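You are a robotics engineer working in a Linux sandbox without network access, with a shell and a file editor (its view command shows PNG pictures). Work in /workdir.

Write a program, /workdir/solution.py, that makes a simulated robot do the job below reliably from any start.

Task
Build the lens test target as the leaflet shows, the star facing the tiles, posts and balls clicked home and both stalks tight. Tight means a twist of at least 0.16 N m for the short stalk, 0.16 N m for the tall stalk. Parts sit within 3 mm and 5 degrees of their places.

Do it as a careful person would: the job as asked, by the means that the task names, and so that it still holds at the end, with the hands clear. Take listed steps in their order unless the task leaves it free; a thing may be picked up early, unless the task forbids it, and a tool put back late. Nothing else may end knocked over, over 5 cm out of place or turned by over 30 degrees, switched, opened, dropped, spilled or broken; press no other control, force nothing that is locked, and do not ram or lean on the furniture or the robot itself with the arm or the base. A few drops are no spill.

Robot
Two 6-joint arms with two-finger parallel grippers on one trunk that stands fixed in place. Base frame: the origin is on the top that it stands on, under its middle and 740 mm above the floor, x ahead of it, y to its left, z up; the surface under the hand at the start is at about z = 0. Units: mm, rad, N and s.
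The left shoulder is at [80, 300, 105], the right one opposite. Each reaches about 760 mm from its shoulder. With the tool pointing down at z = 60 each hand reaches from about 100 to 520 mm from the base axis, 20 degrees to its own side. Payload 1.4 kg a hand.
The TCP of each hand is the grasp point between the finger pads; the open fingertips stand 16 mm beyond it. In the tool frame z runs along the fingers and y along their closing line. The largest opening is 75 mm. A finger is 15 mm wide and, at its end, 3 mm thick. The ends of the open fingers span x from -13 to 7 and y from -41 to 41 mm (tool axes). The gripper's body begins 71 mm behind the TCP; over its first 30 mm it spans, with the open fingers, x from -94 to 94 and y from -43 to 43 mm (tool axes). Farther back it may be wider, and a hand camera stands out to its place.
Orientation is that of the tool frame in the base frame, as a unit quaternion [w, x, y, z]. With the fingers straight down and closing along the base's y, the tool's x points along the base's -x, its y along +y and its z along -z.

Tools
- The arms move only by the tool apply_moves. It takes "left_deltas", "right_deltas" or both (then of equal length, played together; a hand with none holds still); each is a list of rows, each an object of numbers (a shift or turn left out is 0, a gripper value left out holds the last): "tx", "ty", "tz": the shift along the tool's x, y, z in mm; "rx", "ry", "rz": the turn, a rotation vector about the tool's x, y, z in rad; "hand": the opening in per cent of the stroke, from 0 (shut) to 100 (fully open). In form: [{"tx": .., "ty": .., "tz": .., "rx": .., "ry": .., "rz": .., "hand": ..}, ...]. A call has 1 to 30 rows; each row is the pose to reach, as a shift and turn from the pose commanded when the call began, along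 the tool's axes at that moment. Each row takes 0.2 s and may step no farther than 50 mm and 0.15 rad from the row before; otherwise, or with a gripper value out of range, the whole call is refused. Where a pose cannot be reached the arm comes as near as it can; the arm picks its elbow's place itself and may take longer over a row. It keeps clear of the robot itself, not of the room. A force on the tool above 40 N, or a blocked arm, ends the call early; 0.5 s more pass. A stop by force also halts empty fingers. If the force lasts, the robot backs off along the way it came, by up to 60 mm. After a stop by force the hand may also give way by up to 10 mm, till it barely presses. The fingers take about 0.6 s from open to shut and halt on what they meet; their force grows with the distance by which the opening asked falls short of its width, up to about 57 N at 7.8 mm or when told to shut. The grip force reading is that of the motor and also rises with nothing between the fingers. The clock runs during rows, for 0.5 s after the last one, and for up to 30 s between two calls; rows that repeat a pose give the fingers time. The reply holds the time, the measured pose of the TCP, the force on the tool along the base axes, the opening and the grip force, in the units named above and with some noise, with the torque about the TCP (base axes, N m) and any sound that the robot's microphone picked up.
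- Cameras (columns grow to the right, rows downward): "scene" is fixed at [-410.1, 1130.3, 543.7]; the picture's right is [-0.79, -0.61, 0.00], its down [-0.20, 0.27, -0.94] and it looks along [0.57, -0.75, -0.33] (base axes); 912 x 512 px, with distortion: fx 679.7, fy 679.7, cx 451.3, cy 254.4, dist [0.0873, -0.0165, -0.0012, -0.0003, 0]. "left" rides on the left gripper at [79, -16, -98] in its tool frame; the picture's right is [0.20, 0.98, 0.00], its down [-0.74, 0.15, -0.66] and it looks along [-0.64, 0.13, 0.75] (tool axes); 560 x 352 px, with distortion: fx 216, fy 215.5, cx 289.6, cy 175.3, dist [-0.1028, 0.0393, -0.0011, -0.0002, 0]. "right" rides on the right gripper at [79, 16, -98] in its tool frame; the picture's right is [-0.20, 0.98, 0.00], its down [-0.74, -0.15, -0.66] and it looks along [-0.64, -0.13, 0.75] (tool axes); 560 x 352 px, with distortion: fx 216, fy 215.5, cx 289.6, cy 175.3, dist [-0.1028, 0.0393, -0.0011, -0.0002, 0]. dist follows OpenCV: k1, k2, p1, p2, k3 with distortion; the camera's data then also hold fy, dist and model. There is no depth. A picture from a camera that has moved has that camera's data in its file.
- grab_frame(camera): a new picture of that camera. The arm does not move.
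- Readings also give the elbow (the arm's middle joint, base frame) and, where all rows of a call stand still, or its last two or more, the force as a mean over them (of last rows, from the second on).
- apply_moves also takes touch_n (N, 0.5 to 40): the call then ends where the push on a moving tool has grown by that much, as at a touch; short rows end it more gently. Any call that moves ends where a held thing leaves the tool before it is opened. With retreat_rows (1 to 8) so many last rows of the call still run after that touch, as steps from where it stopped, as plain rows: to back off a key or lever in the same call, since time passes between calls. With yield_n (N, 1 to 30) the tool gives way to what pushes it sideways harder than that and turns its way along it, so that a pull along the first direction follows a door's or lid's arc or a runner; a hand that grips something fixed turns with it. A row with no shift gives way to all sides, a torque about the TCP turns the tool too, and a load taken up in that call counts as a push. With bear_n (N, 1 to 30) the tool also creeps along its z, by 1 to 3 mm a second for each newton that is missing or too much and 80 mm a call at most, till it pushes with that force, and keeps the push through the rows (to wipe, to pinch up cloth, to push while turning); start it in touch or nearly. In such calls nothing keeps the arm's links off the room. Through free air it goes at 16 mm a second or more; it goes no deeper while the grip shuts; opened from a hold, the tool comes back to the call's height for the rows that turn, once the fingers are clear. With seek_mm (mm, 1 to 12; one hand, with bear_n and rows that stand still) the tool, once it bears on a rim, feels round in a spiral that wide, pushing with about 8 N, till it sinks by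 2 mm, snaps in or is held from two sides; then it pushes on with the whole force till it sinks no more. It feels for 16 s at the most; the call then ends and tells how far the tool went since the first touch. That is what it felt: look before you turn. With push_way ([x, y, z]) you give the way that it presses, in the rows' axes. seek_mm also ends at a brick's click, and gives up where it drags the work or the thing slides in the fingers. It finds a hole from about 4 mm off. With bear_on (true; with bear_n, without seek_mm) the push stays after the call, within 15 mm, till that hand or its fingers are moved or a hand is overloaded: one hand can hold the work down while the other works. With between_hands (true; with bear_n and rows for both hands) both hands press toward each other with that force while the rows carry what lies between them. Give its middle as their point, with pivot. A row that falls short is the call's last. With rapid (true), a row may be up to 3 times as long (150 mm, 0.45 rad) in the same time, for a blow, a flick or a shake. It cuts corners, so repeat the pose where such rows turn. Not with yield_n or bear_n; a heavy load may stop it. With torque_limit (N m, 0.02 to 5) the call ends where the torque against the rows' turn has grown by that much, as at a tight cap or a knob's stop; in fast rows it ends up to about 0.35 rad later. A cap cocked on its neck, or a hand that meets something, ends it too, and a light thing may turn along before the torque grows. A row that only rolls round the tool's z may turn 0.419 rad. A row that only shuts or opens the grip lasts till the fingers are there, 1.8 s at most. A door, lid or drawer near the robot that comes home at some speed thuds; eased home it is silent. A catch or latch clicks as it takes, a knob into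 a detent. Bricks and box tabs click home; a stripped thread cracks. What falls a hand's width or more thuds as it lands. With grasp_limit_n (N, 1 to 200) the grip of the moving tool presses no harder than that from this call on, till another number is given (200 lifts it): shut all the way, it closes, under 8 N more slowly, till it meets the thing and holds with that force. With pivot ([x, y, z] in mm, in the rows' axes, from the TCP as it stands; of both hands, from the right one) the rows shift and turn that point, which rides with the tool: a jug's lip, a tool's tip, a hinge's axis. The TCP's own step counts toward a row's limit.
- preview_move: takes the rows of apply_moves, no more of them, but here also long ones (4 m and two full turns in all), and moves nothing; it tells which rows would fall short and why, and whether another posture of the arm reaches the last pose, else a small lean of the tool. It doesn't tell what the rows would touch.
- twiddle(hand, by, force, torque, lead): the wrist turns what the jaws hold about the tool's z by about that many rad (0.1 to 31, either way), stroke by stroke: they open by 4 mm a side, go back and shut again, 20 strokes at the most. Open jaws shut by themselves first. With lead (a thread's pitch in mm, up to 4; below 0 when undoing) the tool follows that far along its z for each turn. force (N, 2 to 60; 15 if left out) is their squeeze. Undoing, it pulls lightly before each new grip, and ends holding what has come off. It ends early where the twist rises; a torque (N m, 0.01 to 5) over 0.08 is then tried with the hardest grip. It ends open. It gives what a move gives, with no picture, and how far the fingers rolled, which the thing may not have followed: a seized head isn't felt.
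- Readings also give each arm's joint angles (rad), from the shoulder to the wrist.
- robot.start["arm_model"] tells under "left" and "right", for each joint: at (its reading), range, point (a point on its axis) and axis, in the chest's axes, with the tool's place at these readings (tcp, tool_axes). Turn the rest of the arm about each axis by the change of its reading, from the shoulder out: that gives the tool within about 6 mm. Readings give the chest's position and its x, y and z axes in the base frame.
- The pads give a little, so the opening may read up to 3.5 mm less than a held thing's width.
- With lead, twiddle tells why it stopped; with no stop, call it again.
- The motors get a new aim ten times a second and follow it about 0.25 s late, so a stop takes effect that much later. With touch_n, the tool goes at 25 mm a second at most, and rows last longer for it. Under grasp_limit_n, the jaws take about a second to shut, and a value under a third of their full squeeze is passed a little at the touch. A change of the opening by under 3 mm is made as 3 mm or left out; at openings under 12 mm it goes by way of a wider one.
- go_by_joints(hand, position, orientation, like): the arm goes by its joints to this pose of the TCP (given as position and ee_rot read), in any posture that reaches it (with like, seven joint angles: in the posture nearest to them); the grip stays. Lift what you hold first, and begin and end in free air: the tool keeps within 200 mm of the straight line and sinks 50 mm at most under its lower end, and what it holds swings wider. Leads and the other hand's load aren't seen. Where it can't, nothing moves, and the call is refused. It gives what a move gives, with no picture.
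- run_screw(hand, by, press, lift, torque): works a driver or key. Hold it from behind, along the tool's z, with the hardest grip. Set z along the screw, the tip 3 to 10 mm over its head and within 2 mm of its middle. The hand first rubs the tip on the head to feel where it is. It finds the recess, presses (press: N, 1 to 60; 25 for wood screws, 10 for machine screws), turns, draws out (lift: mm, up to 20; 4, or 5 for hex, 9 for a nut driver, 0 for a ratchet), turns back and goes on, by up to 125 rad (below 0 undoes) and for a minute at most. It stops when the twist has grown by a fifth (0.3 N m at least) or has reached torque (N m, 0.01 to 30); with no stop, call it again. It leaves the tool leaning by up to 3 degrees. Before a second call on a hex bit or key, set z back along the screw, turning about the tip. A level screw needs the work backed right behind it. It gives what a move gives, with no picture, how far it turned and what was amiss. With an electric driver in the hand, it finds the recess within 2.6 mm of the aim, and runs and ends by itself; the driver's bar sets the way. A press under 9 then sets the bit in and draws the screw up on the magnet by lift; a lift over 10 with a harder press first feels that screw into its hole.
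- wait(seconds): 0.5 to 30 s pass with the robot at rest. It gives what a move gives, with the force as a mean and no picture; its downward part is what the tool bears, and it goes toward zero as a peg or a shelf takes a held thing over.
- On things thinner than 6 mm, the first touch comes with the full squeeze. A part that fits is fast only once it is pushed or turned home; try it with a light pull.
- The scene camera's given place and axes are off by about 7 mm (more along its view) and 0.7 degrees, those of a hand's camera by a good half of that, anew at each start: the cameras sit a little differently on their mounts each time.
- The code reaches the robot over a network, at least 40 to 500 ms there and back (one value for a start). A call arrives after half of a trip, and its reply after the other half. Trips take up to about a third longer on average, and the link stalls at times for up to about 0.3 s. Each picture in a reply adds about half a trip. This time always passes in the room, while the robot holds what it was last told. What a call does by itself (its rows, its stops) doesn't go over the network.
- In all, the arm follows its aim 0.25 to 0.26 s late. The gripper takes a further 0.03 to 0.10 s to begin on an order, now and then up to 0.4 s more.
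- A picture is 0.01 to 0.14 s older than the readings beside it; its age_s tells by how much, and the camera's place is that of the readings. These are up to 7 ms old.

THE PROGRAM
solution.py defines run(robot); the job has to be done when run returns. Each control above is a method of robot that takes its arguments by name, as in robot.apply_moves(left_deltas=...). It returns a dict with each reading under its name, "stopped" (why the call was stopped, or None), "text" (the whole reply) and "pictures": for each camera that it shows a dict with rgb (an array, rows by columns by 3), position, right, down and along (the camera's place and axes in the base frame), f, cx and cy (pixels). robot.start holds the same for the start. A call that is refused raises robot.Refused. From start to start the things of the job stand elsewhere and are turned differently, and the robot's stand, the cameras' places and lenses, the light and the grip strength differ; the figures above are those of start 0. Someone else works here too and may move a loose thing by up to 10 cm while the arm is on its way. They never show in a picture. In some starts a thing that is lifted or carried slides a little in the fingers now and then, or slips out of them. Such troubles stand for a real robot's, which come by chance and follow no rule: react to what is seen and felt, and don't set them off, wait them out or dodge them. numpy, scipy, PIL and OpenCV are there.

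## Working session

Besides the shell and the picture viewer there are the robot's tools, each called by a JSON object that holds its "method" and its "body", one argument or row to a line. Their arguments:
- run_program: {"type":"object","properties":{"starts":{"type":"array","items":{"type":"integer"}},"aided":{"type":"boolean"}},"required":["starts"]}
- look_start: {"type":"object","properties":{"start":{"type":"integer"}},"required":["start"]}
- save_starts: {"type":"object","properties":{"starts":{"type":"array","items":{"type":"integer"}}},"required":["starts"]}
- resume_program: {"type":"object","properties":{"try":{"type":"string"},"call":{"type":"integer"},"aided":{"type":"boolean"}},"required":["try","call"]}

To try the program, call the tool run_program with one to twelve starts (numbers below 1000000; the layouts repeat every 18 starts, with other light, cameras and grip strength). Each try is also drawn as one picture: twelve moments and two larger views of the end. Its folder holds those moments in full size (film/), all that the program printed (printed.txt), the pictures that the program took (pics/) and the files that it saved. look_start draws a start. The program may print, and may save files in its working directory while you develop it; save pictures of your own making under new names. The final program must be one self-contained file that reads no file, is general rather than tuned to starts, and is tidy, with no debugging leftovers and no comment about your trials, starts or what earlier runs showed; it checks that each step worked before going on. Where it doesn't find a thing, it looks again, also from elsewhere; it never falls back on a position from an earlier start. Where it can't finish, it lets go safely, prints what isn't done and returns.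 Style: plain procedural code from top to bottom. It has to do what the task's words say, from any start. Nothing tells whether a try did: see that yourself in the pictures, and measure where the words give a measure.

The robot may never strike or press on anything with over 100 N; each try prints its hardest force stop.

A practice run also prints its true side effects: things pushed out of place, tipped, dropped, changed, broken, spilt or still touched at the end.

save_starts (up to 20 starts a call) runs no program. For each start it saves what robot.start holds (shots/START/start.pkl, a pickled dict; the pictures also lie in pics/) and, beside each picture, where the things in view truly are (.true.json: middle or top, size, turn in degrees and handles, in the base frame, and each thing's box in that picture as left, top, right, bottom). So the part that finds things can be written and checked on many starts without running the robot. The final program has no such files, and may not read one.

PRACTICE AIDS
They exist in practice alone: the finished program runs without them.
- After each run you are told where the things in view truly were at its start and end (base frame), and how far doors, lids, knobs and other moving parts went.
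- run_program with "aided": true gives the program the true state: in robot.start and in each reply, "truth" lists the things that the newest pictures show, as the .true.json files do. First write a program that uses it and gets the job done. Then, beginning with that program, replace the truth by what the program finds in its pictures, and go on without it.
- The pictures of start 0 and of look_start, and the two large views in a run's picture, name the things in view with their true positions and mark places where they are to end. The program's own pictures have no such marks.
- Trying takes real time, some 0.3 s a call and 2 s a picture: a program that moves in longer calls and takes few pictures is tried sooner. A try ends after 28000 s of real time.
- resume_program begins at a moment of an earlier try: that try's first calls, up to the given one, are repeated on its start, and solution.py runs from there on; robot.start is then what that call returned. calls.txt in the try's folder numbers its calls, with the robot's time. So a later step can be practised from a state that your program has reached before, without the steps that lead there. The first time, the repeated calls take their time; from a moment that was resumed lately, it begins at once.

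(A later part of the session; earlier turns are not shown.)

```bash
cd /workdir/src; cat 86_put.py 88_finish.py
```

```text
# ---------------------------------------------------------------- putting a part down or in

# For each kind of part: how deep it is first lowered into its seat, and how deep it has to get to count as entered.
PROBES = {"tile": (8, 1.5), "post": (9, 4.5), "chart": (7, 2.5), "rail": (8, 3.5), "ramp": (8, 1.5), "stalk": (THREAD_LEAD_IN, 3.25),
          "ball": (8.5, 4.25)}
LEAST_SWEEP = 15 * DEG


def aim_held(world, arm, at, pace=4):
    """In touch with something: aims the held part at a true pose."""
    drive_to(world, arm, at @ inverse(arm.grasp), pace)


def set_down(world, arm, planned):
    """Puts the held part on the table: at the planned spot, if there is one and the hand reaches it, else at a free one.
    Where the fingers are in the way, it is let go a little above the spot."""
    part, best, drops = arm.load, (np.inf, None), np.array([0, 5, 10, 20])
    spots = (spot for rest in part.rests for spot in itertools.islice(free_spots(world, part, rest), 60))
    for spot in itertools.chain([] if planned is None else [planned], spots):
        poses = turned_alike(part, spot) if part.form.round_z else spot[None]
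        poses = shifted(poses[:, None], drops[:, None] * EZ).reshape(-1, 4, 4)
        costs = put_costs(world, arm, part, holding(arm), poses, HOVER)[:, 0] + np.resize(drops, len(poses))
        best = min(best, (costs.min(), poses[costs.argmin()]), key=lambda pair: pair[0])
        if best[0] < (10 if spot is planned else 2.5):
            break
    cost, spot = best
    if not np.isfinite(cost):
        raise Failed(f"there is no place to put the {part.name} down")
    carry_to(world, arm, shifted(spot, HOVER * EZ))
    check_hold(world, arm)
    for height in (4, -2):
        creep(world, arm, shifted(spot, height * EZ))
    aim_held(world, arm, shifted(spot, max(height_over(arm, spot), 0) * EZ))
    part.at, part.lost = settled(world, part, let_go(world, arm)), False


def call_witness(world, arm):
    """Brings the other hand's camera to where it shows best what the holding hand's camera cannot."""
    other, part, at = world.arms[OTHER[arm.name]], arm.load, held_pose(arm)
    joints, cameras = viewpoints(world, other, at[:3, 3], 170, 420)
    blind = unit((tool_now(arm) @ arm.mount)[:3, 3] - at[:3, 3])
    points, screens = part_spheres(part.form, at)[:, :3], arm_shapes(arm) + world.trunk
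    points = points[points[:, 2] < points[:, 2].min() + (90 if part.kind == "chart" else 30)]
    merits = []
    for camera in cameras:
        sight, local = camera[:3, 3] - at[:3, 3], carry(inverse(camera), points)
        seen = unscreened(Record(at=camera), points, screens + [(fingers(other.name, 13), camera @ inverse(other.mount))])
        seen &= (np.abs(local[:, :2]) < local[:, 2:] * (1.2, 0.75)).all(1)
        across = 1 - max((unit(sight) @ blind) ** 2, (unit(sight) @ at[:3, 1]) ** 2 * (part.kind == "rail"))
        if part.kind == "chart":
            across = np.interp(-unit(sight) @ at[:3, 0], (0.35, 0.6, 0.8, 1), (0, 1, 1, 0.6))
        merits.append(seen.mean() ** 3 * across * np.interp(unit(sight)[2], (0.15, 0.4, 0.6, 1), (0.1, 1, 1, 0.2)) / np.linalg.norm(sight))
    for index in np.argsort(merits)[::-1][:3]:
        with contextlib.suppress(NoWay):
            travel(world, other, joints[index], 13)
            return [other]
    return []


def line_up(world, arm, seat, witnesses):
    """Looks at the held part and its seat (a pose on the base). Gives the seat's pose as this arm's readings have it."""
    views = [snap(world, one) for one in [arm] + witnesses]
    patch = anchor(world, views)
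    fit_held(world, arm, views, patch @ tool_now(arm))
    if witnesses: trace("witness", view=views[1], items=[(gauge(world)[0], world.base), (arm.load.form, patch @ held_pose(arm))])  # dev
    return inverse(patch) @ nearest_alike(arm.load, world.base @ seat, patch @ held_pose(arm))


def height_over(arm, seat):
    """How high the held part is over its seat, with what the links give way unread under its push."""
    at, (_, points, axes) = held_pose(arm), arm_chain(arm.name, arm.joints)
    give = (np.cross(at[:3, 3] - points, EZ) * axes).sum(1) ** 2 @ LINK_GIVE / 1000
    trace("over", gap(at, seat) / [1, 1, 1, DEG, DEG, DEG], "F", arm.force, "->", at[2, 3] - seat[2, 3] + give * max(arm.force[2] - 2, 0))  # dev
    return at[2, 3] - seat[2, 3] + give * max(arm.force[2] - 2, 0)


def creep(world, arm, at):
    """Lowers the held part to a pose, mending half of what it is off, as the arm's steps scatter."""
    miss = gap(at, held_pose(arm))
    trace("  creep", miss / [1, 1, 1, DEG, DEG, DEG])  # dev
    glide(world, arm, nudge(held_pose(arm), miss * [0.6, 0.6, 1, 0.7, 0.7, 0.7]) @ inverse(arm.grasp), 3)


def foot_height(arm, seat):
    """How high the highest corner of the held part's foot is over its seat; inf if a corner is off to a side."""
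    corners = oblong(0, 0, 0, *(arm.load.form.high - arm.load.form.low)[:2])
    misses = carry(held_pose(arm), corners) - carry(seat, corners)
    trace("foot", misses[:, 2], np.abs(misses[:, :2]).max(0))  # dev
    return misses[:, 2].max() if np.abs(misses[:, :2]).max() < 4.5 else np.inf


def turning_rows(arm, at, angle):
    """Rows of joints that turn the held part clockwise about its axis, from a pose on."""
    curve = joints_for(arm, at @ spin(EZ, -np.linspace(0, angle, 36)) @ inverse(arm.grasp), arm.play)[0]
    return np.vstack([curve[0], spaced(arm, curve, 10)])


def enter(world, arm, goal, entry):
    """Lowers the held part a little way into the mouth of its seat, and tells whether it got there.
    A stalk that hangs on its stud is turned to and fro, so that it slips on."""
    depth, enough = PROBES[arm.load.kind]
    glide(world, arm, shifted(goal, (entry + 8) * EZ) @ inverse(arm.grasp))
    for height in (6, 4, 2, -depth):
        if arm.force[2] > 16:
            return False
        creep(world, arm, shifted(goal, (entry + height) * EZ))
    if arm.load.kind == "stalk" and height_over(arm, goal) > entry - enough:
        rows = turning_rows(arm, shifted(goal, (entry - depth) * EZ), LEAST_SWEEP)
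        send(world, arm, np.vstack(2 * [rows, rows[::-1]]), start=arm.aim)
    return height_over(arm, goal) < entry - enough


def sink(world, arm, goal, entry):
    """Takes the entered part down as far as it goes, and eases the hand. Posts and balls are pressed to make them click."""
    part, snaps = arm.load, world.snaps
    for height in np.linspace(held_pose(arm)[2, 3] - goal[2, 3], -2.5, 2 + int(entry / 24))[1:]:
        aim_held(world, arm, shifted(goal, height * EZ))
        if height_over(arm, goal) > max(height, 0) + 5:
            break
    if part.kind in FASTENINGS:
        press(world, arm, goal @ inverse(arm.grasp), goal[:3, 3], (5, 10, 14, 18, 22) if part.kind == "post" else (5, 10))
        part.fast = world.snaps > snaps
    elif height_over(arm, goal) > 4:
        stuck = shifted(goal, height_over(arm, goal) * EZ)
        press(world, arm, stuck @ inverse(arm.grasp), stuck[:3, 3], (3, 6))
    left = 0 if part.kind in FASTENINGS else max(held_pose(arm)[2, 3] - goal[2, 3], 0)
    aim_held(world, arm, shifted(goal, left * EZ), 8)


def try_seat(world, arm, seat, goal, entry, witnesses):
    """One try to get the held part home. As parts can swing in the fingers unfelt, pictures have the last word."""
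    part = arm.load
    if not enter(world, arm, goal, entry):
        return False
    if part.kind == "stalk":
        return True
    if part.kind == "chart":
        goal = line_up(world, arm, seat, witnesses)
        if foot_height(arm, goal) > entry - PROBES["chart"][1]:
            return False
    sink(world, arm, goal, entry)
    if part.kind in FASTENINGS:
        return part.fast or height_over(arm, goal) < 4
    return part.kind == "tile" and height_over(arm, goal) < 3.3 or foot_height(arm, line_up(world, arm, seat, witnesses)) < 0.65 * entry


def insert(world, arm, seat):
    """Lowers the held part into its seat; seat may be a pose above it, from which the part slides home.
    Where it meets the rim, both hands look again and it is tried a little to each side.
    Gives the seat's pose as the arm's readings have it."""
    part, witnesses = arm.load, []
    entry = (world.base @ part.seat)[2, 3] + ENTRY[part.kind] - seat[2, 3]
    carry_to(world, arm, shifted(seat, (entry + HOVER) * EZ))
    seat = inverse(world.base) @ seat
    for attempt in range(16):
        if attempt in (6, 11) or not witnesses and attempt in (0, 1, 3)[part.kind == "tile":]:
            witnesses = call_witness(world, arm) or witnesses
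        goal = line_up(world, arm, seat, witnesses)
        aside = 0.6 * np.sqrt(max(attempt - 1, 0)) * np.array([np.cos(2.4 * attempt), np.sin(2.4 * attempt), np.sin(1.7 * attempt)])
        aside *= 0.5 if part.kind == "chart" else 1
        if try_seat(world, arm, seat, nudge(goal, np.r_[aside[:2], 0, 0, 0, 0.4 * aside[2] / part.form.radius]), entry, witnesses):
            return goal
        aim_held(world, arm, shifted(goal, (max(entry + 2, height_over(arm, goal)) + 6) * EZ), 6)
    raise Failed(f"the {part.name} does not go in")


def roll_range(world, arm, seat):
    """The longest run of clockwise turns of a stalk on its stud that the hand can follow."""
    turns = -np.arange(144) * 5 * DEG
    free = put_costs(world, arm, arm.load, holding(arm), seat @ spin(EZ, turns[:72]), STUD_HEIGHT + HOVER)[:, 0] < 4
    runs = [list(run) for clear, run in itertools.groupby(range(144), lambda index: free[index % 72]) if clear]
    return turns[max(runs, key=len, default=[0])[:36]]


def screw_on(world, arm, seat):
    """Sets the held stalk on its stud and screws it down by its shaft, stroke by stroke, till the twist rises twice in a row."""
    turns, other = roll_range(at_rest(world), arm, seat), world.arms[OTHER[arm.name]]
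    trace("range", turns[[0, -1]] / DEG)  # dev
    if np.ptp(turns) < LEAST_SWEEP:
        raise Failed(f"there is no room to turn the {arm.load.name}")
    goal = insert(world, arm, seat @ spin(EZ, turns[0]))
    goal = shifted(goal, (STUD_HEIGHT - THREAD_LEAD_IN) * EZ)
    aim_held(world, arm, goal)
    with contextlib.suppress(NoWay):
        travel(world, other, mirrored(other.name, PARKED))
    rows, opening, stops = turning_rows(arm, goal, np.ptp(turns)), arm.width + 9, 0
    for turned in np.arange(0, 7, np.ptp(turns) / (2 * np.pi)):
        reply = retrace(world, arm, rows, **({"torque_limit": 0.18} if turned > 3 else {}))
        trace("stroke", turned, reply[arm.name + "_moment"][2], reply["stopped"], gap(held_pose(arm), goal)[:3], arm.force)  # dev
        stops = stops + 1 if reply["stopped"] else 0
        if stops == 2:
            break
        set_fingers(world, arm, opening)
        retrace(world, arm, rows[::-1])
        set_fingers(world, arm, 0)
# ---------------------------------------------------------------- checking a part and making it fast

def sits_home(world, part, views):
    """Whether the views show the part in its place; None if they show too little of that place."""
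    seat, screens = nearest_alike(part, world.base @ part.seat, part.at), known_things(world, part)

    def near(at):
        miss = gap(at @ pose(part.form.centre), nearest_alike(part, seat, at) @ pose(part.form.centre))
        trace("miss", part.name, miss / [1, 1, 1, DEG, DEG, DEG])  # dev
        return np.linalg.norm(miss[:3]) < 3 and np.linalg.norm(miss[3:]) < 5 * DEG

    if part.kind == "chart":
        seen = fit_print(views, seat, screens)
        if seen: trace("seated", part.name, seen.support, seen.count, view=views[0], items=[(part.form, seen.at)])  # dev
        return seen and bool(seen.support > 0.5 and near(seen.at))
    home = fit_shape(part.form, seat, views, (3, 2, 2), belief(0.6, 0.8), None, screens, 0.5)
    if home.count < 25:
        return None
    starts = [home.at] + [nudge(seat, (x, y, ENTRY[part.kind], 0, 0, 0)) for x, y in ((0, 0), (3, 3), (3, -3), (-3, 3), (-3, -3))]
    free = fits(part.form, starts, views, (6, 4, 3, 2), belief(4, 7), None, screens)
    trace("seated", part.name, home.support, home.count, "free", free.support, view=views[0], items=[(part.form, free.at), (part.form, home.at)])  # dev
    return bool(home.support > 0.48 and (near(free.at) or home.support > 0.75 * free.support))


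def check_seated(world, part, views):
    """Makes sure from these anchored views, or in doubt from new ones all round, that a part sits in its place.
    Else it counts as lying loose somewhere near."""
    for _ in range(2):
        if views and sits_home(world, part, views):
            return
        views = look_round(world, part.at[:3, 3])
        anchor(world, views)
    if sits_home(world, part, views) is False:
        part.placed, part.lost, part.last = False, True, part.at[:3, 3]
        raise Failed(f"the {part.name} does not sit in its place")


def approach(world, part, paths, stations, opening):
    """Brings the better hand up to the best of several paths of tool poses, given in the frame of a part on the base.
    Gives that arm, and that path as the arm's readings have it."""
    arms = list(world.arms.values())
    costs = np.array([strain(at_rest(world), arm, part, part.at @ stations, np.full(len(paths), opening)) for arm in arms])
    costs += 3 * (1 + paths[:, 0, 2, 2]) + world.dice.uniform(0, 0.2, costs.shape)
    which, best = np.unravel_index(costs.argmin(), costs.shape)
    trace("approach", arms[which].name, costs.min(), paths[best, 0, :3, 2])  # dev
    if not np.isfinite(costs.min()):
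        raise Failed(f"no hand gets at the {part.name}")
    park(world, arms[1 - which])
    travel(world, arms[which], joints_for(arms[which], backed(part.at @ paths[best, 0], STANDOFF))[0], opening)
    patch = anchor(world, [snap(world, arms[which])])
    return arms[which], inverse(patch) @ part.at @ paths[best]


def push_home(world, part):
    """Presses a post or a ball from above with the fingertips, one on each side of its top, till it clicks."""
    top = (POST_HEIGHT if part.kind == "post" else BALL_MIDDLE + 18) * EZ
    grips = np.array([grip[0] for grip in pinches((0,), 0, [(*top, 14.6, 0)], range(-30, 31, 10))])
    paths = (turned_alike(part, np.eye(4))[:, None] @ grips).reshape(-1, 1, 4, 4)
    arm, (tool,) = approach(world, part, paths, np.concatenate([paths, backed(paths, STANDOFF)], 1), 12)
    snaps = world.snaps
    glide(world, arm, shifted(tool, 6 * EZ))
    settle(world, arm, shifted(tool, 6 * EZ), 1.4)
    glide(world, arm, tool, 3)
    press(world, arm, tool, carry(tool, (-1, 0, 14.6)), range(4, 37, 4))
    drive_to(world, arm, shifted(tool, 25 * EZ), 12)
    part.fast = world.snaps > snaps
    if not part.fast:
        check_seated(world, part, [])
        raise Failed(f"the {part.name} does not click home")


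def tighten(world, part):
    """Takes a stalk by its knurled foot and turns it in small steps, till the twist shows that it is tight.
    A stroke with open fingers tells how much of that twist is the joints' friction."""
    grips = np.array([grip[0] for grip in pinches(np.arange(0, 360, 7.5), FOOT_WIDTH, [(0, 0, 9, 9, 0)], range(0, 46, 5))])
    grips = grips[room(carry(grips, BODY_SPHERES[:, :3]), BODY_SPHERES[:, 3], [(part.form, np.eye(4))]) > 8]
    paths, opening = spin(EZ, -np.arange(8) * 3 * DEG) @ grips[:, None], FOOT_WIDTH + 11
    marks = paths[:, [0, 3, 7]]
    arm, path = approach(world, part, paths, np.concatenate([marks, backed(marks, 18), backed(marks, STANDOFF)], 1), opening)
    rows = joints_for(arm, path)[0]
    pinch(world, arm, path[0], FOOT_WIDTH, part.name)
    set_fingers(world, arm, opening)
    idle = np.mean([drive(world, arm, row, 2)[arm.name + "_moment"][2] for row in rows[:5]][2:])
    for _ in range(20):
        retrace(world, arm, rows[::-2])
        drive(world, arm, rows[0], 2)
        set_fingers(world, arm, 0)
        twists = []
        while len(twists) < len(rows) - 1 and max(twists, default=0) < 2 * TIGHT:
            twists.append(drive(world, arm, rows[1 + len(twists)], 2)[arm.name + "_moment"][2] - idle)
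        set_fingers(world, arm, opening)
        trace("twists", idle, np.array(twists) * 100)  # dev
        part.fast = max(twists) >= 2 * TIGHT or np.median(twists) > 1.25 * TIGHT
        if part.fast:
            break
    glide(world, arm, backed(tool_now(arm), 30))
    if not part.fast:
        raise Failed(f"the {part.name} does not get tight")
    print(f"The {part.name} took a twist of {max(twists):.2f} N m.")
```

```bash
cd /workdir/src; cat 90_run.py 76_find.py
```

```text
# ---------------------------------------------------------------- the job

FASTENINGS = {"post": push_home, "ball": push_home, "stalk": tighten}


def holder_of(world, part):
    return next((arm for arm in world.arms.values() if arm.load is part), None)


def move_part(world, part):
    """Takes a part one stage on: into its seat, or to where it can be gripped for that.
    A part that is still held after a mishap gets a new grip: the chart from the other hand, any other on the table."""
    for arm in world.arms.values():
        calibrate(arm)
    arm, spot = holder_of(world, part), None
    afresh = arm is not None
    if not afresh:
        if part.at is None or part.lost:
            find(world, part)
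        plan = plan_for(world, part)
        trace("PLAN", part.name, plan.arm.name, plan.cost, "spot" if plan.spot is not None else "meet" if plan.passing else "direct", plan.grip[:3, 3], plan.grip[:3, 2])  # dev
        take(world, part, plan)
        arm, spot = hand_over(world, plan.arm, plan.passing) if plan.passing else plan.arm, plan.spot
    elif part.kind == "chart":
        arm, afresh = hand_over(world, arm, new_meeting(world, arm)), False
    (cost,), (seat,) = seat_costs(at_rest(world), arm, part, holding(arm))
    park(world, world.arms[OTHER[arm.name]])
    if afresh or spot is not None or not np.isfinite(cost):
        if part.kind != "chart":
            set_down(world, arm, spot)
        return
    (screw_on if part.kind == "stalk" else insert)(world, arm, seat)
    let_go(world, arm)
    part.placed, part.at, part.lost = True, nearest_alike(part, world.base @ part.seat, seat), False
    if not part.fast:
        views = [snap(world, one) for one in world.arms.values() if one is arm or not is_parked(one)]
        anchor(world, views)
        check_seated(world, part, views)


def build_in(world, part):
    """Puts a part in its place and makes it fast, starting over after each mishap."""
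    for _ in range(10):
        _save(world, part.name)  # dev
        try:
            if world.astray and not holder_of(world, part):
                find_base(world)
            if not part.placed:
                move_part(world, part)
            if part.placed and not part.fast and part.kind in FASTENINGS:
                FASTENINGS[part.kind](world, part)
            if part.placed:
                return
        except (Failed, world.robot.Refused) as trouble:
            print(f"While working on the {part.name}: {trouble}.")
            trace("TROUBLE", part.name, trouble)  # dev
    raise Failed(f"the {part.name} could not be put in")


def survey(world):
    """Finds the base and the parts."""
    rise(world)
    views = [view for arm in world.arms.values() for view in tour(world, arm)]
    park(world, world.arms["right"])
    take_stock(world, views)
    take_stock_again(world, views + [view for hand in ("right", "left") for view in study_base(world, world.arms[hand])])


def stand_clear(world):
    """Puts down whatever the hands still hold and parks both arms."""
    for arm in world.arms.values():
        with contextlib.suppress(Failed, world.robot.Refused):
            if arm.load:
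                set_down(world, arm, None)
        with contextlib.suppress(Failed, world.robot.Refused):
            park(world, arm)


def inspect(world):
    """Looks at the finished target from all round, and tells whether the parts that only rest in it are still there."""
    views = look_round(world, carry(world.base, 30 * EZ))
    anchor(world, views)
    for part in world.parts:
        if not part.fast:
            with contextlib.suppress(Failed):
                check_seated(world, part, views)
    return all(part.placed for part in world.parts)


def run(robot):
    world = new_world(robot)
    try:
        survey(world)
        for _ in range(2):
            for part in world.parts:
                build_in(world, part)
            if inspect(world):
                break
    except (Failed, robot.Refused) as trouble:
        print(f"Stopped: {trouble}.")
    stand_clear(world)
    missing = [part.name for part in world.parts if not part.placed or part.kind in FASTENINGS and not part.fast]
    print("Not done: " + ", ".join(missing) + "." if missing else "The lens test target is built.")


FINDING_ORDER = ("post", "chart", "ramp", "rail", "tile", "stalk", "ball")
TABLE_LOW, TABLE_HIGH = np.array([-30, -780]), np.array([600, 780])


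def credible(part, result):
    """Bare steel looks much like the mat and the chart shows little from above, so less is asked of them.
    Clear edges make up for a doubtful colour."""
    return result.score > {"post": 0.09, "chart": 0.15}.get(part.kind, 0.2) or result.support > 0.65 and result.colour > 0.1


def settled(world, part, at):
    """A fitted pose put down on the floor, and levelled if it nearly lies in one of the part's ways."""
    centre = pose(part.form.centre)
    for rest in part.rests:
        up = at[:3, :3] @ rest[2, :3]
        if part.form.round_z:
            up = unit(at[:3, 2] * rest[2, 2] + unit(EZ - at[:3, 2] * at[2, 2]) * np.hypot(*rest[2, :2]))
        if np.linalg.norm(up - EZ) * part.form.radius < 2.5:
            at = pose((at @ centre)[:3, 3], swing(up, EZ) @ at[:3, :3]) @ inverse(centre)
    spheres = part_spheres(part.form, at)
    return shifted(at, (floor_at(world, spheres[:, :3]) - spheres[:, 2] + spheres[:, 3]).max() * EZ)


def search(world, parts, views, low=TABLE_LOW, high=TABLE_HIGH):
    """Looks, in the views of a stretch of the table, for those of the parts that have no pose."""
    for kind in FINDING_ORDER:
        alike = [part for part in parts if part.kind == kind and part.at is None]
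        chart = tint_map(world, views, low, high, known_things(world)) if alike else None
        for part in alike:
            result = appraise(world, part, candidates(chart, part), views)
            part.at = squared(world, part, settled(world, part, result.at)) if credible(part, result) else None
            trace("found", part.name, result.score, result.score and result.at[:3, 3])  # dev


def holder_pose(world, part):
    return world.mat @ pose([*HOLDER_PLACES[part.name], MAT.high[2]])


def in_holder(world, part, place):
    return part.name in HOLDER_PLACES and np.linalg.norm(holder_pose(world, part)[:2, 3] - place[:2]) < 12


def squared(world, part, at):
    """A part in its holder may lean, but stands square with it."""
    return pose(at[:3, 3], swing(EZ, at[:3, 2]) @ world.mat[:3, :3]) if in_holder(world, part, at[:3, 3]) and tilt(at) < 0.3 else at


def find_in_holders(world, parts, views):
    """The posts and the chart are first looked for in their holders on the mat, unless they were carried off."""
    held = [part for part in parts if part.name in HOLDER_PLACES and (part.last is None or in_holder(world, part, part.last))]
    for part in held:
        part.at = holder_pose(world, part)
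    for part in held:
        result = appraise(world, part, [part.at @ spin(EY, lean * DEG) for lean in (-3, 3)], views, belief((3, 3, 1), 2), rounds=1)
        part.at = squared(world, part, result.at) if credible(part, result) else None
        trace("found", part.name, result.score, result.score and result.at[:3, 3])  # dev


def find(world, part):
    """Looks for a part round where it last was, and then all over the table."""
    for attempt in range(4):
        if part.last is not None and attempt % 2 == 0:
            middle, reach = np.clip(part.last[:2], TABLE_LOW + 100, TABLE_HIGH - 100), 170 + 50 * attempt
            views, low, high = look_round(world, np.r_[middle, BASE_TOP]), middle - reach, middle + reach
        else:
            views, low, high = [view for arm in world.arms.values() for view in tour(world, arm, 0.12)], TABLE_LOW, TABLE_HIGH
        if len(views) > 1:
            part.at, part.lost = None, False
            find_in_holders(world, [part], views)
            search(world, [part], views, np.maximum(low, TABLE_LOW), np.minimum(high, TABLE_HIGH))
        trace("FIND", part.name, attempt, len(views), part.at is not None and part.at[:3, 3])  # dev
        if part.at is not None and not part.lost:
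            return
    raise Failed(f"the {part.name} is nowhere to be seen")


def floors_of(world):
    return [(TABLE, np.eye(4)), (MAT, world.mat), (HOLDERS, world.mat), (BASE, world.base)]


def take_stock(world, views):
    """Calibrates on the first views, and finds the base and the parts in them."""
    for arm in world.arms.values():
        measure_mount(arm, [view for view in views if view.hand == arm.name])
    for view in views:
        aim_view(world.arms[view.hand], view)
    calibrate_on_base(world, views)
    find_in_holders(world, world.parts, views)
    resight(world, views)
    search(world, world.parts, views)
    world.floors = floors_of(world)
    world.fixtures = world.trunk + [(LEAFLET, world.mat), (OUTSKIRTS, world.mat)]


def take_stock_again(world, views):
    """Calibrates anew on more views, and mends the parts' poses by them."""
    resight(world, views)
    for part in world.parts:
        if part.at is not None and part.name not in HOLDER_PLACES:
            result = appraise(world, part, [part.at], views)
            trace("again", part.name, result.score, result.score and gap(result.at, part.at) / [1, 1, 1, DEG, DEG, DEG])  # dev
            part.at = settled(world, part, result.at) if credible(part, result) else None
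    find_in_holders(world, world.parts, views)
    search(world, world.parts, views)
```

```bash
cd /workdir/src; cat 10_geometry.py 20_solids.py 30_shapes.py 32_parts.py
```

```text
"""Builds the lens test target: tiles, posts, star chart, rail, ramp, stalks and balls, in the leaflet's order.

Poses are 4x4 matrices, lengths are in mm and angles in rad. The hand cameras fit edge models of the
parts; the target base serves as the gauge against which the soft arms' readings are corrected.
"""
import contextlib
import functools
import itertools
from types import SimpleNamespace as Record

import cv2
import numpy as np
from scipy.spatial import ConvexHull
from scipy.spatial.distance import cdist
from scipy.spatial.transform import Rotation

DEG = np.pi / 180
EX, EY, EZ = np.eye(3)
SIDE = {"left": 1, "right": -1}
OTHER = {"left": "right", "right": "left"}


class Failed(Exception):
    """A step did not work; the text says why."""


class NoWay(Failed):
    """An arm has no clear way to a pose, or was held up on it."""


# ---------------------------------------------------------------- poses

def unit(v):
    return v / (np.linalg.norm(v, axis=-1, keepdims=True) + 1e-12)


def turn(rotvec):
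    """Rotation matrices of rotation vectors."""
    rotvec = np.asarray(rotvec, float)
    return Rotation.from_rotvec(rotvec.reshape(-1, 3)).as_matrix().reshape(rotvec.shape[:-1] + (3, 3))


def pose(place=(0, 0, 0), rot=np.eye(3)):
    place = np.asarray(place, float)
    out = np.zeros(np.broadcast_shapes(place.shape[:-1], rot.shape[:-2]) + (4, 4))
    out[..., :3, :3], out[..., :3, 3], out[..., 3, 3] = rot, place, 1
    return out


def spin(axis, angle):
    """Poses turned about an axis through the origin."""
    return pose(rot=turn(np.multiply.outer(angle, axis)))


def inverse(at):
    rot = np.swapaxes(at[..., :3, :3], -1, -2)
    return pose(-(rot @ at[..., :3, 3:])[..., 0], rot)


def carry(at, points):
    """Points given in the frame of a pose, in the outer frame."""
    points = np.asarray(points, float)
    shift = at[..., :3, 3] if points.ndim == 1 else at[..., None, :3, 3]
    return points @ np.swapaxes(at[..., :3, :3], -1, -2) + shift


def nudge(at, step):
    """A pose shifted by step[:3] and turned about its own origin by step[3:], both in outer axes."""
    step = np.asarray(step, float)
    return pose(at[..., :3, 3] + step[..., :3], turn(step[..., 3:]) @ at[..., :3, :3])


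def gap(goal, at):
    """The step that nudges one pose onto another."""
    rot = goal[..., :3, :3] @ np.swapaxes(at[..., :3, :3], -1, -2)
    rotvec = Rotation.from_matrix(rot.reshape(-1, 3, 3)).as_rotvec().reshape(rot.shape[:-2] + (3,))
    return np.concatenate([goal[..., :3, 3] - at[..., :3, 3], rotvec], -1)


def shifted(at, shift):
    return pose(shift) @ at


def swing(start, end):
    """The smallest rotation that takes one direction to another."""
    axis = np.cross(unit(start), unit(end))
    angle = np.arctan2(np.linalg.norm(axis, axis=-1), (unit(start) * unit(end)).sum(-1))
    return turn(unit(axis) * angle[..., None])


def heading(at):
    return np.arctan2(at[1, 0], at[0, 0])


def tilt(at):
    return np.arccos(np.clip(at[..., 2, 2], -1, 1))


# ---------------------------------------------------------------- arm kinematics

JOINT_LOW = np.array([-2.58, -1.535, 0.035, -1.535, -1.535, -2.059])
JOINT_HIGH = np.array([2.58, 2.059, 3.054, 1.535, 1.535, 2.059])
WRIST_TO_TCP = np.array([44.0, 0.0, 166.3])
DOWN = np.diag([-1.0, 1.0, -1.0])


def arm_foot(hand):
    return np.array([60.0, 300.0 * SIDE[hand], 0.0])


def arm_chain(hand, joints):
    """Tool pose, and a point and the axis of each joint."""
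    yaw, pitch = joints[..., :1], np.cumsum(joints[..., 1:4], -1)[..., None]
    out, across = np.cos(yaw) * EX + np.sin(yaw) * EY, np.cos(yaw) * EY - np.sin(yaw) * EX
    along = np.sin(pitch) * out[..., None, :] + np.cos(pitch) * EZ
    above = np.sin(pitch) * EZ - np.cos(pitch) * out[..., None, :]
    foot = arm_foot(hand) + 105 * EZ + 0 * out
    shoulder = foot + 20 * out
    elbow = shoulder + 264 * along[..., 0, :]
    knuckle = elbow + 245 * along[..., 1, :] + 60 * above[..., 1, :]
    wrist = knuckle + 74 * along[..., 2, :]
    rot = np.stack([above[..., 2, :], across, -along[..., 2, :]], -1)
    rot = rot @ turn(joints[..., 4:5] * EX) @ turn(joints[..., 5:] * EZ) @ DOWN
    points = np.stack([foot, shoulder, elbow, knuckle, wrist, wrist], -2)
    axes = np.stack([EZ + 0 * out, across, across, across, above[..., 2, :], -rot[..., 2]], -2)
    return pose(wrist + rot @ WRIST_TO_TCP, rot), points, axes


def arm_solve(hand, tool):
    """Joints for tool poses, and how far they keep from their ends (below 0: out of reach)."""
    wrist = carry(tool, -WRIST_TO_TCP) - arm_foot(hand) - 105 * EZ
    yaw = np.arctan2(wrist[..., 1], wrist[..., 0])
    rot = turn(-yaw[..., None] * EZ) @ tool[..., :3, :3] @ DOWN
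    pitch = np.arctan2(rot[..., 0, 2], rot[..., 2, 2])
    out = np.hypot(wrist[..., 0], wrist[..., 1]) - 20 + 74 * np.sin(pitch)
    up = wrist[..., 2] + 74 * np.cos(pitch)
    fore = np.hypot(245, 60)
    stretch = (out ** 2 + up ** 2 - 264 ** 2 - fore ** 2) / (2 * 264 * fore)
    bend = np.arccos(np.clip(stretch, -1, 1))
    shoulder = np.arctan2(out, up) - np.arctan2(fore * np.sin(bend), 264 + fore * np.cos(bend))
    elbow = bend + np.arctan2(60, 245)
    joints = np.stack([yaw, shoulder, elbow, (pitch - shoulder - elbow) % (2 * np.pi) - np.pi,
                       np.arcsin(np.clip(-rot[..., 1, 2], -1, 1)), np.arctan2(rot[..., 1, 0], rot[..., 1, 1])], -1)
    margin = np.minimum(joints - JOINT_LOW, JOINT_HIGH - joints).min(-1)
    return joints, np.minimum(margin, np.minimum(0.4 * (bend - 0.3), 0.5 * (1.35 - np.abs(joints[..., 4]))))


def read_joints(hand, reply):
    angle, side = reply[hand + "_joint angles"], SIDE[hand]
    coarse = np.array([-side * angle[0], angle[1], angle[3], angle[4], side * (angle[5] - np.pi / 2), side * angle[6]])
    tool = arm_chain(hand, coarse)[0]
    tool[:3, 3] = reply[hand + "_position"]
    fine = arm_solve(hand, tool)[0]
    return fine if np.abs(fine - coarse).max() < 0.01 else coarse


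# The readings' errors: offset of the arm's foot (6), of the joints (6) and of the gripper (6),
# sag of each joint under its load (6) and play of the first joint (1).
FAULT_SPREAD = np.r_[8, 8, 3, np.array([0.5, 1, 1, 1, 0.8, 0.8, 2, 2, 2.5]) * DEG, 1.5, 1.5, 1.5,
                     np.array([0.4, 0.4, 0.4, 0.01, 0.1, 0.15, 0.6, 0.7, 0.01, 0.12]) * DEG]


def joint_loads(hand, joints):
    """Rough gravity torques on the joints in N m."""
    tool, points, axes = arm_chain(hand, joints)
    centres = np.concatenate([(points[..., 1:4, :] + points[..., 2:5, :]) / 2,
                              carry(tool, [[-44, 0, -160], [-30, 0, -90]])], -2)
    weights = np.triu(np.ones((6, 5)), -1) * np.array([1.5, 1.0, 0.45, 0.4, 0.7]) * 9.81e-3
    lever = weights @ centres - weights.sum(1)[:, None] * points
    return (np.cross(lever, -EZ) * axes).sum(-1)


def joint_faults(arm, joints, play):
    return arm.fault[6:12] + arm.fault[18:24] * joint_loads(arm.name, joints) + arm.fault[24] * play * np.eye(6)[0]


def mounts(arm):
    """The corrections of the arm's foot (outer frame) and of its gripper (tool frame)."""
    foot = pose(arm_foot(arm.name))
    return nudge(foot, arm.fault[:6]) @ inverse(foot), nudge(np.eye(4), arm.fault[12:18])


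def true_tool(arm, joints, play=0.0):
    """Where the tool truly is at these joint readings."""
    foot, gripper = mounts(arm)
    return foot @ arm_chain(arm.name, joints + joint_faults(arm, joints, play))[0] @ gripper


def joints_for(arm, tool, play=0.0):
    """The joint readings that truly give these tool poses, and their margin."""
    foot, gripper = mounts(arm)
    joints, margin = arm_solve(arm.name, inverse(foot) @ tool @ inverse(gripper))
    joints = joints - joint_faults(arm, joints, play)
    return joints, np.minimum(margin, np.minimum(joints - JOINT_LOW, JOINT_HIGH - joints).min(-1))


def fault_slopes(arm, joints, play, point):
    """How the true pose at a point on the hand changes with each of the faults."""
    tool, points, axes = arm_chain(arm.name, joints + joint_faults(arm, joints, play))

    def hinge(origin, axis):
        return np.hstack([np.cross(axis, point - origin), axis])

    def slide(axis):
        return np.hstack([axis, 0 * axis])

    own, rows = tool[:3, :3].T, hinge(points, axes)
    return np.vstack([slide(np.eye(3)), hinge(arm_foot(arm.name), np.eye(3)), rows, slide(own), hinge(tool[:3, 3], own),
                      rows * joint_loads(arm.name, joints)[:, None], rows[:1] * play]).T


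# ---------------------------------------------------------------- solids and their edges

FLAT = 1000.0


def edge_points(start, end, first, second, sharp, spacing):
    """Rows of point, direction, the two faces' normals and sharpness along an edge."""
    length = np.linalg.norm(end - start)
    count = max(1, int(round(length / spacing)))
    inset = min(0.5, (1.0 + 0.5 * spacing) / length) if count > 1 else 0.5
    points = start + np.linspace(inset, 1 - inset, count)[:, None] * (end - start)
    return np.hstack([points, np.tile(np.r_[unit(np.cross(first, second)), first, second, sharp], (count, 1))])


def solid(corners, bevel=0.0, spacing=2.5, shade=0, colour=None):
    """A convex solid: the hull of the corners, grown by the bevel's radius.

    Edge points lie spacing apart (None: it has none). shade is 1 where the picture is known to be brighter
    beyond its outline."""
    corners = np.asarray(corners, float)
    hull = ConvexHull(corners)
    planes, face = np.unique(hull.equations.round(5) + 0.0, axis=0, return_inverse=True)
    edges = [np.zeros((0, 13))]
    for i, j in itertools.product(range(len(face)), range(3)) if spacing else ():
        first, second = planes[face[i], :3], planes[face[hull.neighbors[i, j]], :3]
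        if face[i] < face[hull.neighbors[i, j]] and first @ second < 0.99999:
            start, end = corners[np.delete(hull.simplices[i], j)]
            edges.append(edge_points(start, end, first, second, first @ second < 0.6, spacing))
    return Record(planes=planes - [0, 0, 0, bevel], edges=np.vstack(edges), bevel=bevel, shade=shade, colour=colour,
                  corners=corners, low=corners.min(0) - bevel, high=corners.max(0) + bevel, ball=False)


def block(x, y, z, bevel=0.0, **more):
    return solid(list(itertools.product(*[(low + bevel, high - bevel) for low, high in (x, y, z)])), bevel, **more)


def prism(section, half_width, **more):
    """A solid with the same section in x and z all along y."""
    return solid([(x, y, z) for y in (-half_width, half_width) for x, z in section], **more)


def ring(radius, z, centre=(0, 0), count=32):
    angle = np.arange(count) * 2 * np.pi / count
    return np.c_[centre[0] + radius * np.cos(angle), centre[1] + radius * np.sin(angle), np.full(count, z)]


def drum(profile, centre=(0, 0), bevel=0.0, **more):
    """A turned solid about z from pairs of height and radius."""
    heights = np.clip([z for z, _ in profile], profile[0][0] + bevel, profile[-1][0] - bevel)
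    count = 32 if profile[0][1] > 5 else 16
    return solid(np.vstack([ring(radius - bevel, z, centre, count) for z, (_, radius) in zip(heights, profile)]), bevel, **more)


def globe(centre, radius, colour=None):
    return Record(planes=None, edges=np.zeros((0, 13)), bevel=radius, shade=0, colour=colour,
                  corners=centre[None], low=centre - radius, high=centre + radius, ball=True)


def moved(piece, shift):
    """A copy of a solid that lies a shift away."""
    planes = None if piece.ball else np.c_[piece.planes[:, :3], piece.planes[:, 3] - piece.planes[:, :3] @ shift]
    return Record(**dict(vars(piece), planes=planes, edges=piece.edges + np.r_[shift, np.zeros(10)], corners=piece.corners + shift,
                         low=piece.low + shift, high=piece.high + shift))


def rim(corners, depth, spacing=4.0, shade=-1):
    """The edge of a hollow in a face; the corners run anticlockwise."""
    corners = np.asarray(corners, float)
    normal = unit(np.cross(corners[1] - corners[0], corners[2] - corners[1]))
    edges = [edge_points(a, b, normal, unit(np.cross(normal, b - a)), 1, spacing)
             for a, b in zip(corners, np.roll(corners, -1, 0)) if np.linalg.norm(b - a) > 1.3]
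    return Record(edges=np.vstack(edges), bevel=0.0, shade=shade, depth=depth)


def mark(corners, shade, spacing=3.0):
    """The edge of a bright (1) or dark (-1) patch on a face."""
    return rim(corners, FLAT, spacing, shade)


def oblong(x, y, z, length, width):
    return np.array([[x + i * length / 2, y + j * width / 2, z] for i, j in ((1, -1), (1, 1), (-1, 1), (-1, -1))])


def shape(solids, rims=(), round_z=False, silhouette=False):
    """A rigid thing made of solids. round_z: it looks the same however it is turned about its z.
    silhouette: only its outermost edges show."""
    pieces = list(solids) + list(rims)
    counts = [len(piece.edges) for piece in pieces]
    edges = np.vstack([piece.edges for piece in pieces])
    low, high = np.min([s.low for s in solids], 0), np.max([s.high for s in solids], 0)
    return Record(solids=list(solids), rims=list(rims), point=edges[:, :3], way=edges[:, 3:6], first=edges[:, 6:9], second=edges[:, 9:12],
                  sharp=edges[:, 12] > 0, bevel=np.repeat([piece.bevel for piece in pieces], counts),
                  shade=np.repeat([piece.shade for piece in pieces], counts),
                  depth=np.repeat([getattr(piece, "depth", 0.0) for piece in pieces], counts),
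                  low=low, high=high, centre=(low + high) / 2, radius=np.linalg.norm(high - low) / 2,
                  round_z=round_z, silhouette=silhouette)


def outline(form, eye, focal):
    """The edges of a shape that face an eye in its own frame: points, directions, shades, and which are its contour."""
    sight = eye - form.point
    distance = np.linalg.norm(sight, axis=1)
    sight = sight / distance[:, None]
    first, second = (form.first * sight).sum(1), (form.second * sight).sum(1)
    contour = (first > 0) != (second > 0)
    keep = contour | ((np.minimum(first, second) > 0.15) & form.sharp)
    wall = second * form.depth * focal / distance
    keep = np.where(form.depth > 0, (first > 0.1) & ((wall < -0.4) | (wall > 1.8)), keep)
    keep = np.where(form.depth == FLAT, first > 0.3, keep)
    way = (form.way * np.where(first > 0, 1, -1)[:, None])[keep]
    outward = np.where(contour[keep, None], unit(np.cross(way, sight[keep])), unit(form.first + form.second)[keep])
    shade = np.where(contour | (form.depth > 0), form.shade, 0)
    parts = [(form.point[keep] + form.bevel[keep, None] * outward, way, shade[keep], (contour & (form.depth == 0))[keep])]
    for ball in form.solids:
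        if ball.ball:
            sight = eye - ball.corners[0]
            sine = min(ball.bevel / np.linalg.norm(sight), 0.99)
            radial = ring(1, 0, count=56) @ swing(EZ, sight + 1e-6).T
            points = ball.corners[0] + ball.bevel * (radial * np.sqrt(1 - sine ** 2) + unit(sight) * sine)
            parts.append((points, np.cross(unit(sight), radial), np.zeros(56), np.ones(56, bool)))
    return [np.concatenate(column) for column in zip(*parts)]


def screened(form, eye, points, grow):
    """Which points a shape, grown by so much, hides from an eye; all in the shape's frame."""
    rays = points - eye
    lengths = (rays * rays).sum(1)

    def passes(centre, radius):
        nearest = eye + rays * np.clip(rays @ (centre - eye) / lengths, 0, 1)[:, None]
        return ((nearest - centre) ** 2).sum(1) < radius ** 2

    hidden = np.zeros(len(points), bool)
    near = np.flatnonzero(passes(form.centre, form.radius + abs(grow)))
    for piece in form.solids if len(near) else ():
        if piece.ball:
            hidden |= passes(piece.corners[0], piece.bevel + grow)
            continue
        slope = rays[near] @ piece.planes[:, :3].T
        cut = (grow - piece.planes[:, 3] - piece.planes[:, :3] @ eye) / np.where(np.abs(slope) < 1e-9, 1e-9, slope)
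        enter, leave = np.where(slope <= -1e-9, cut, 0).max(1), np.where(slope > -1e-9, cut, 1).min(1)
        hidden[near] |= np.maximum(enter, 0) < np.minimum(leave, 1)
    return hidden




# ---------------------------------------------------------------- the gripper

def camera_mount(hand):
    side = SIDE[hand]
    along = unit(np.array([-0.643, 0.1335 * side, 0.7542]))
    right = unit(np.cross(along, EZ))
    return pose([78.6, -16.3 * side, -98], np.array([right, np.cross(along, right), along]).T)


BLADE = [(6, -0.2, 15), (6, 2.7, 15), (-7.4, -0.2, 13.9), (-7.4, 2.7, 13.9), (6, -0.2, -11.8), (6, 7.5, -11.8),
         (6, 3.3, -61.9), (6, 7.5, -61.9), (-74.4, 3.7, -61.9), (-74.4, 7.7, -61.9)]
WEDGE = [(6, 7.5, -11.8), (6, 5.5, -11.8), (-14, 1.8, -11.8), (6, 25.2, -54.1), (-50, 24.2, -54.1)]


@functools.lru_cache(maxsize=None)
def fingers_at(hand, tenths):
    solids = [block((-85, -5), (-45, 45), (-90, -70), spacing=None)]
    for side in (1, -1):
        carriage = side == SIDE[hand]
        z, y = (-64, 22.5) if carriage else (-61.9, 25.1)
        pieces = [BLADE, WEDGE + [(6, y, z), (6, 4.3, z), (-62, 3.8, z), (-62, 25.1, z)]]
        if carriage:
            pieces.append(list(itertools.product((6.5, -40), (-35.4, y), (z, -70))))
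        solids += [solid((np.array(corners) + tenths / 20 * EY) * [1, side, 1], shade=1) for corners in pieces]
    for piece in solids:
        piece.edges[:, 12] = 0
    return shape(solids, silhouette=True)


def fingers(hand, width):
    """The fingers' shape in the tool frame at an opening."""
    return fingers_at(hand, round(10 * width))


# ---------------------------------------------------------------- the parts and their seats on the base

BASE_TOP, MAT_TOP, POCKET = 28.0, 8.0, 7.0
TILE_ROWS = (("black", "grey", "white"), ("yellow", "purple", "teal"), ("blue", "green", "red"))
TILE_PLACES = {colour: (18 - 46 * row, 46 * column - 46) for row, colours in enumerate(TILE_ROWS)
               for column, colour in enumerate(colours)}
SOCKETS = {"right": (80, -85), "left": (80, 85)}
STUDS = {"short": (-68, 112.6), "tall": (5, 112.6)}
STALK_HEIGHTS = {"short": 45.0, "tall": 80.0}
RAMP_PLACE = (-35, -114)
FOOT_WIDTH, THREAD_LEAD_IN, TIGHT = 25.6, 6.5, 0.16
SOCKET_HEIGHT, STUD_HEIGHT, POST_HEIGHT, GROOVE_FOOT, BALL_MIDDLE = 12.0, 10.0, 118.0, 14.0, 26.4

# Mean and spread of brightness, redness, blueness and roughness (see tints).
COLOURS = {
    "mat": ((0, 0, 0, 0), (0.35, 0.025, 0.03, 0.03)),
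    "table": ((-0.1, 0.14, -0.19, 0), (0.35, 0.035, 0.045, 0.03)),
    "white": ((0.18, -0.04, 0.11, 0.02), (0.2, 0.04, 0.05, 0.06)),
    "grey": ((-0.45, -0.04, 0.13, 0.02), (0.25, 0.04, 0.06, 0.05)),
    "black": ((-1.4, -0.02, 0.09, 0.08), (0.45, 0.08, 0.13, 0.12)),
    "yellow": ((-0.15, 0.13, -1.4, 0.02), (0.4, 0.08, 0.35, 0.08)),
    "purple": ((-0.9, 0.62, 0.82, 0.04), (0.4, 0.2, 0.25, 0.1)),
    "teal": ((-0.25, -1.15, 0.19, 0.03), (0.4, 0.35, 0.15, 0.1)),
    "blue": ((-0.85, -0.33, 0.85, 0.04), (0.4, 0.18, 0.25, 0.1)),
    "green": ((-0.35, -0.78, -0.53, 0.03), (0.4, 0.25, 0.2, 0.1)),
    "red": ((-1.1, 1.08, 0.05, 0.04), (0.4, 0.25, 0.18, 0.1)),
    "orange": ((-0.45, 0.59, -0.55, 0.03), (0.35, 0.1, 0.2, 0.08)),
    "walnut": ((-0.85, 0.28, -0.35, 0.03), (0.35, 0.08, 0.12, 0.06)),
    "brass": ((-0.5, 0.23, -0.95, 0.08), (0.45, 0.08, 0.3, 0.08)),
    "steel": ((-0.5, 0, 0.02, 0.06), (0.3, 0.04, 0.05, 0.06)),
    "mirror": ((-0.38, 0.01, 0.03, 0.11), (0.35, 0.06, 0.1, 0.04)),
    "scale": ((0.12, -0.03, 0.09, 0.07), (0.35, 0.05, 0.07, 0.08)),
    "print": ((-0.35, -0.02, 0.08, 0.09), (0.3, 0.03, 0.04, 0.07)),
}

BASE = shape([block((-100, 100), (-150, 150), (-16.3, 0), 0.4, spacing=6, shade=1)]
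             + [block((x - 12.3, x + 12.3), (y - 14.4, y + 14.4), (0, SOCKET_HEIGHT), 0.5, spacing=4) for x, y in SOCKETS.values()]
             + [drum([(0, 2.9), (STUD_HEIGHT, 2.9)], place) for place in STUDS.values()],
             [rim(oblong(x, y, 0, 29.4, 29.4), POCKET) for x, y in TILE_PLACES.values()]
             + [rim(oblong(*RAMP_PLACE, 0, 101.3, 37.3), POCKET)]
             + [rim(oblong(x, y, SOCKET_HEIGHT, 16.9, 21), SOCKET_HEIGHT) for x, y in SOCKETS.values()])
MAT = shape([block((-185, 135), (-420, 420), (-BASE_TOP, MAT_TOP - BASE_TOP), spacing=8)])
LEAFLET = shape([solid([(x + 0.28 * z, y, z - BASE_TOP) for x in (143, 260) for y in (-205, 205) for z in (0, 285)], spacing=500)])
# Other things may lie on the table beyond the ends of the mat.
OUTSKIRTS = shape([block((-200, 400), y, (-BASE_TOP, 60), spacing=5000) for y in ((-1200, -570), (570, 1200))])
TABLE = shape([block((-2000, 2000), (-2000, 2000), (-500, 0), spacing=5000)])
HOLDER_PLACES = {"right post": (40, -265), "left post": (40, -200), "star chart": (102, -270)}
HOLDERS = shape([block((x - a, x + a), (y - b, y + b), (MAT.high[2], MAT.high[2] + height), 0.4)
                 for (x, y), (a, b, height) in zip(HOLDER_PLACES.values(), [(14, 15.5, 11.5)] * 2 + [(7.5, 87.5, 14)])])

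TILES = {colour: shape([block((-13.95, 13.95), (-13.95, 13.95), (0, 17.9), 0.8, colour=colour)]) for colour in TILE_PLACES}
POST = shape([block(x, (-9.9, 9.9), (0, POST_HEIGHT), 0.4, spacing=4, colour="steel") for x in ((2.65, 8), (-8, -2.65))]
             + [block((-3, 3), (-4.8, 4.8), (0, POST_HEIGHT - 0.1), spacing=8, colour="steel"),
                drum([(POST_HEIGHT - 1, 3), (129.3, 3), (130.8, 1.8)])])
# The chart's face as it is seen, from its middle, and the black patches on it: the star's spokes and the broader bars.
FACE = pose((-2, 0, 51), np.array([-EY, EZ, -EX]).T)
INK = ([carry(spin(EZ, -spoke * 15 * DEG), np.array([(9.5, 0, 0), (9.42, -1.24, 0), (43.5, -5.73, 0), (43.9, 0, 0)]))
        for spoke in range(24)]
       + [oblong(x, y, 0, 20.7, width) for x in (-56.25, 56.25)
          for y, width in ((39, 4.9), (27.7, 4.9), (16.8, 3.9), (7.8, 3.9), (-0.7, 2.9), (-7.5, 2.9))])
CHART = shape([block((-2, 2), (-79, 79), (0, 102), 0.4, spacing=3, colour="print")], [mark(carry(FACE, patch), -1, 6) for patch in INK])
RAIL = shape([block((-10, 10), (-100, 100), (0, 12), 0.5, spacing=3, colour="orange")],
             [rim(ring(3.7, 12, (0, y), 16), 12) for y in (-85, 85)])
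SLOPE = pose((0, 0, 43.2), turn(-np.arctan(0.503) * EY))
RAMP = shape([prism([(-49.9, 0), (49.9, 0), (49.9, 68.2), (-49.9, 18)], 18.05, spacing=3),
              prism([(-49, 0), (49, 0), (49, 45), (-49, 2)], 17.8, spacing=None, colour="walnut"),
              prism([(-49, 18), (-47, 15), (49, 63), (49, 67)], 15, spacing=None, colour="scale")],
             [mark(carry(SLOPE, oblong(0.5, 0, 0.4, 109.3, 32.6)), 1)]
             + [mark(carry(SLOPE, oblong(0.5 + 25.05 * line, -7, 0.4, 1.25, 14)), -1) for line in range(-2, 3)])
STALKS = {kind: shape([drum([(0, 12.8), (14, 12.8)], bevel=0.5, colour=colour), drum([(13, 6.45), (top, 6.45)], colour=colour),
                       drum([(top - 1, 3), (top + 7.7, 3), (top + 8.9, 2)])], round_z=True)
          for (kind, top), colour in zip(STALK_HEIGHTS.items(), ("brass", "black"))}
BALLS = {colour: shape([globe(BALL_MIDDLE * EZ, 18.95, colour), drum([(0, 9), (14, 9)], colour="black")], round_z=True)
         for colour in ("mirror", "grey")}


def new_part(kind, name, form, seat, rests, turns):
    """seat: its pose on the base. rests: the tilts (rotation vectors in degrees) in which it can lie.
    turns: in how many ways about z it fits its seat."""
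    return Record(kind=kind, name=name, form=form, seat=pose(seat), rests=pose(rot=turn(np.array(rests) * DEG)), turns=turns,
                  at=None, last=None, lost=False, shunned=[], placed=False, fast=False)


def new_parts():
    """The parts in the order of the leaflet."""
    upright, over_x, over_y = (0, 0, 0), (90, 0, 0), (0, 90, 0)
    parts = [new_part("tile", colour + " tile", TILES[colour], (x, y, -POCKET), [upright, over_x], 4)
             for colour, (x, y) in TILE_PLACES.items()]
    parts += [new_part("post", side + " post", POST, (x, y, 0), [upright, over_x, over_y], 2) for side, (x, y) in SOCKETS.items()]
    x = SOCKETS["left"][0]
    parts += [new_part("chart", "star chart", CHART, (x, 0, GROOVE_FOOT), [upright], 1),
              new_part("rail", "rail", RAIL, (x, 0, POST_HEIGHT), [upright, over_y], 2),
              new_part("ramp", "ramp", RAMP, (*RAMP_PLACE, -POCKET), [upright, over_x, (-90, 0, 0)], 1)]
    parts += [new_part("stalk", kind + " stalk", STALKS[kind], (x, y, 0), [upright, (0, lying, 0)], 24)
              for (kind, (x, y)), lying in zip(STUDS.items(), (101.5, 95.5))]
    parts += [new_part("ball", colour + " ball", BALLS[colour], (*STUDS[kind], STALK_HEIGHTS[kind]), [(0, 77, 0), upright], 24)
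              for colour, kind in zip(BALLS, STUDS)]
    return parts
```

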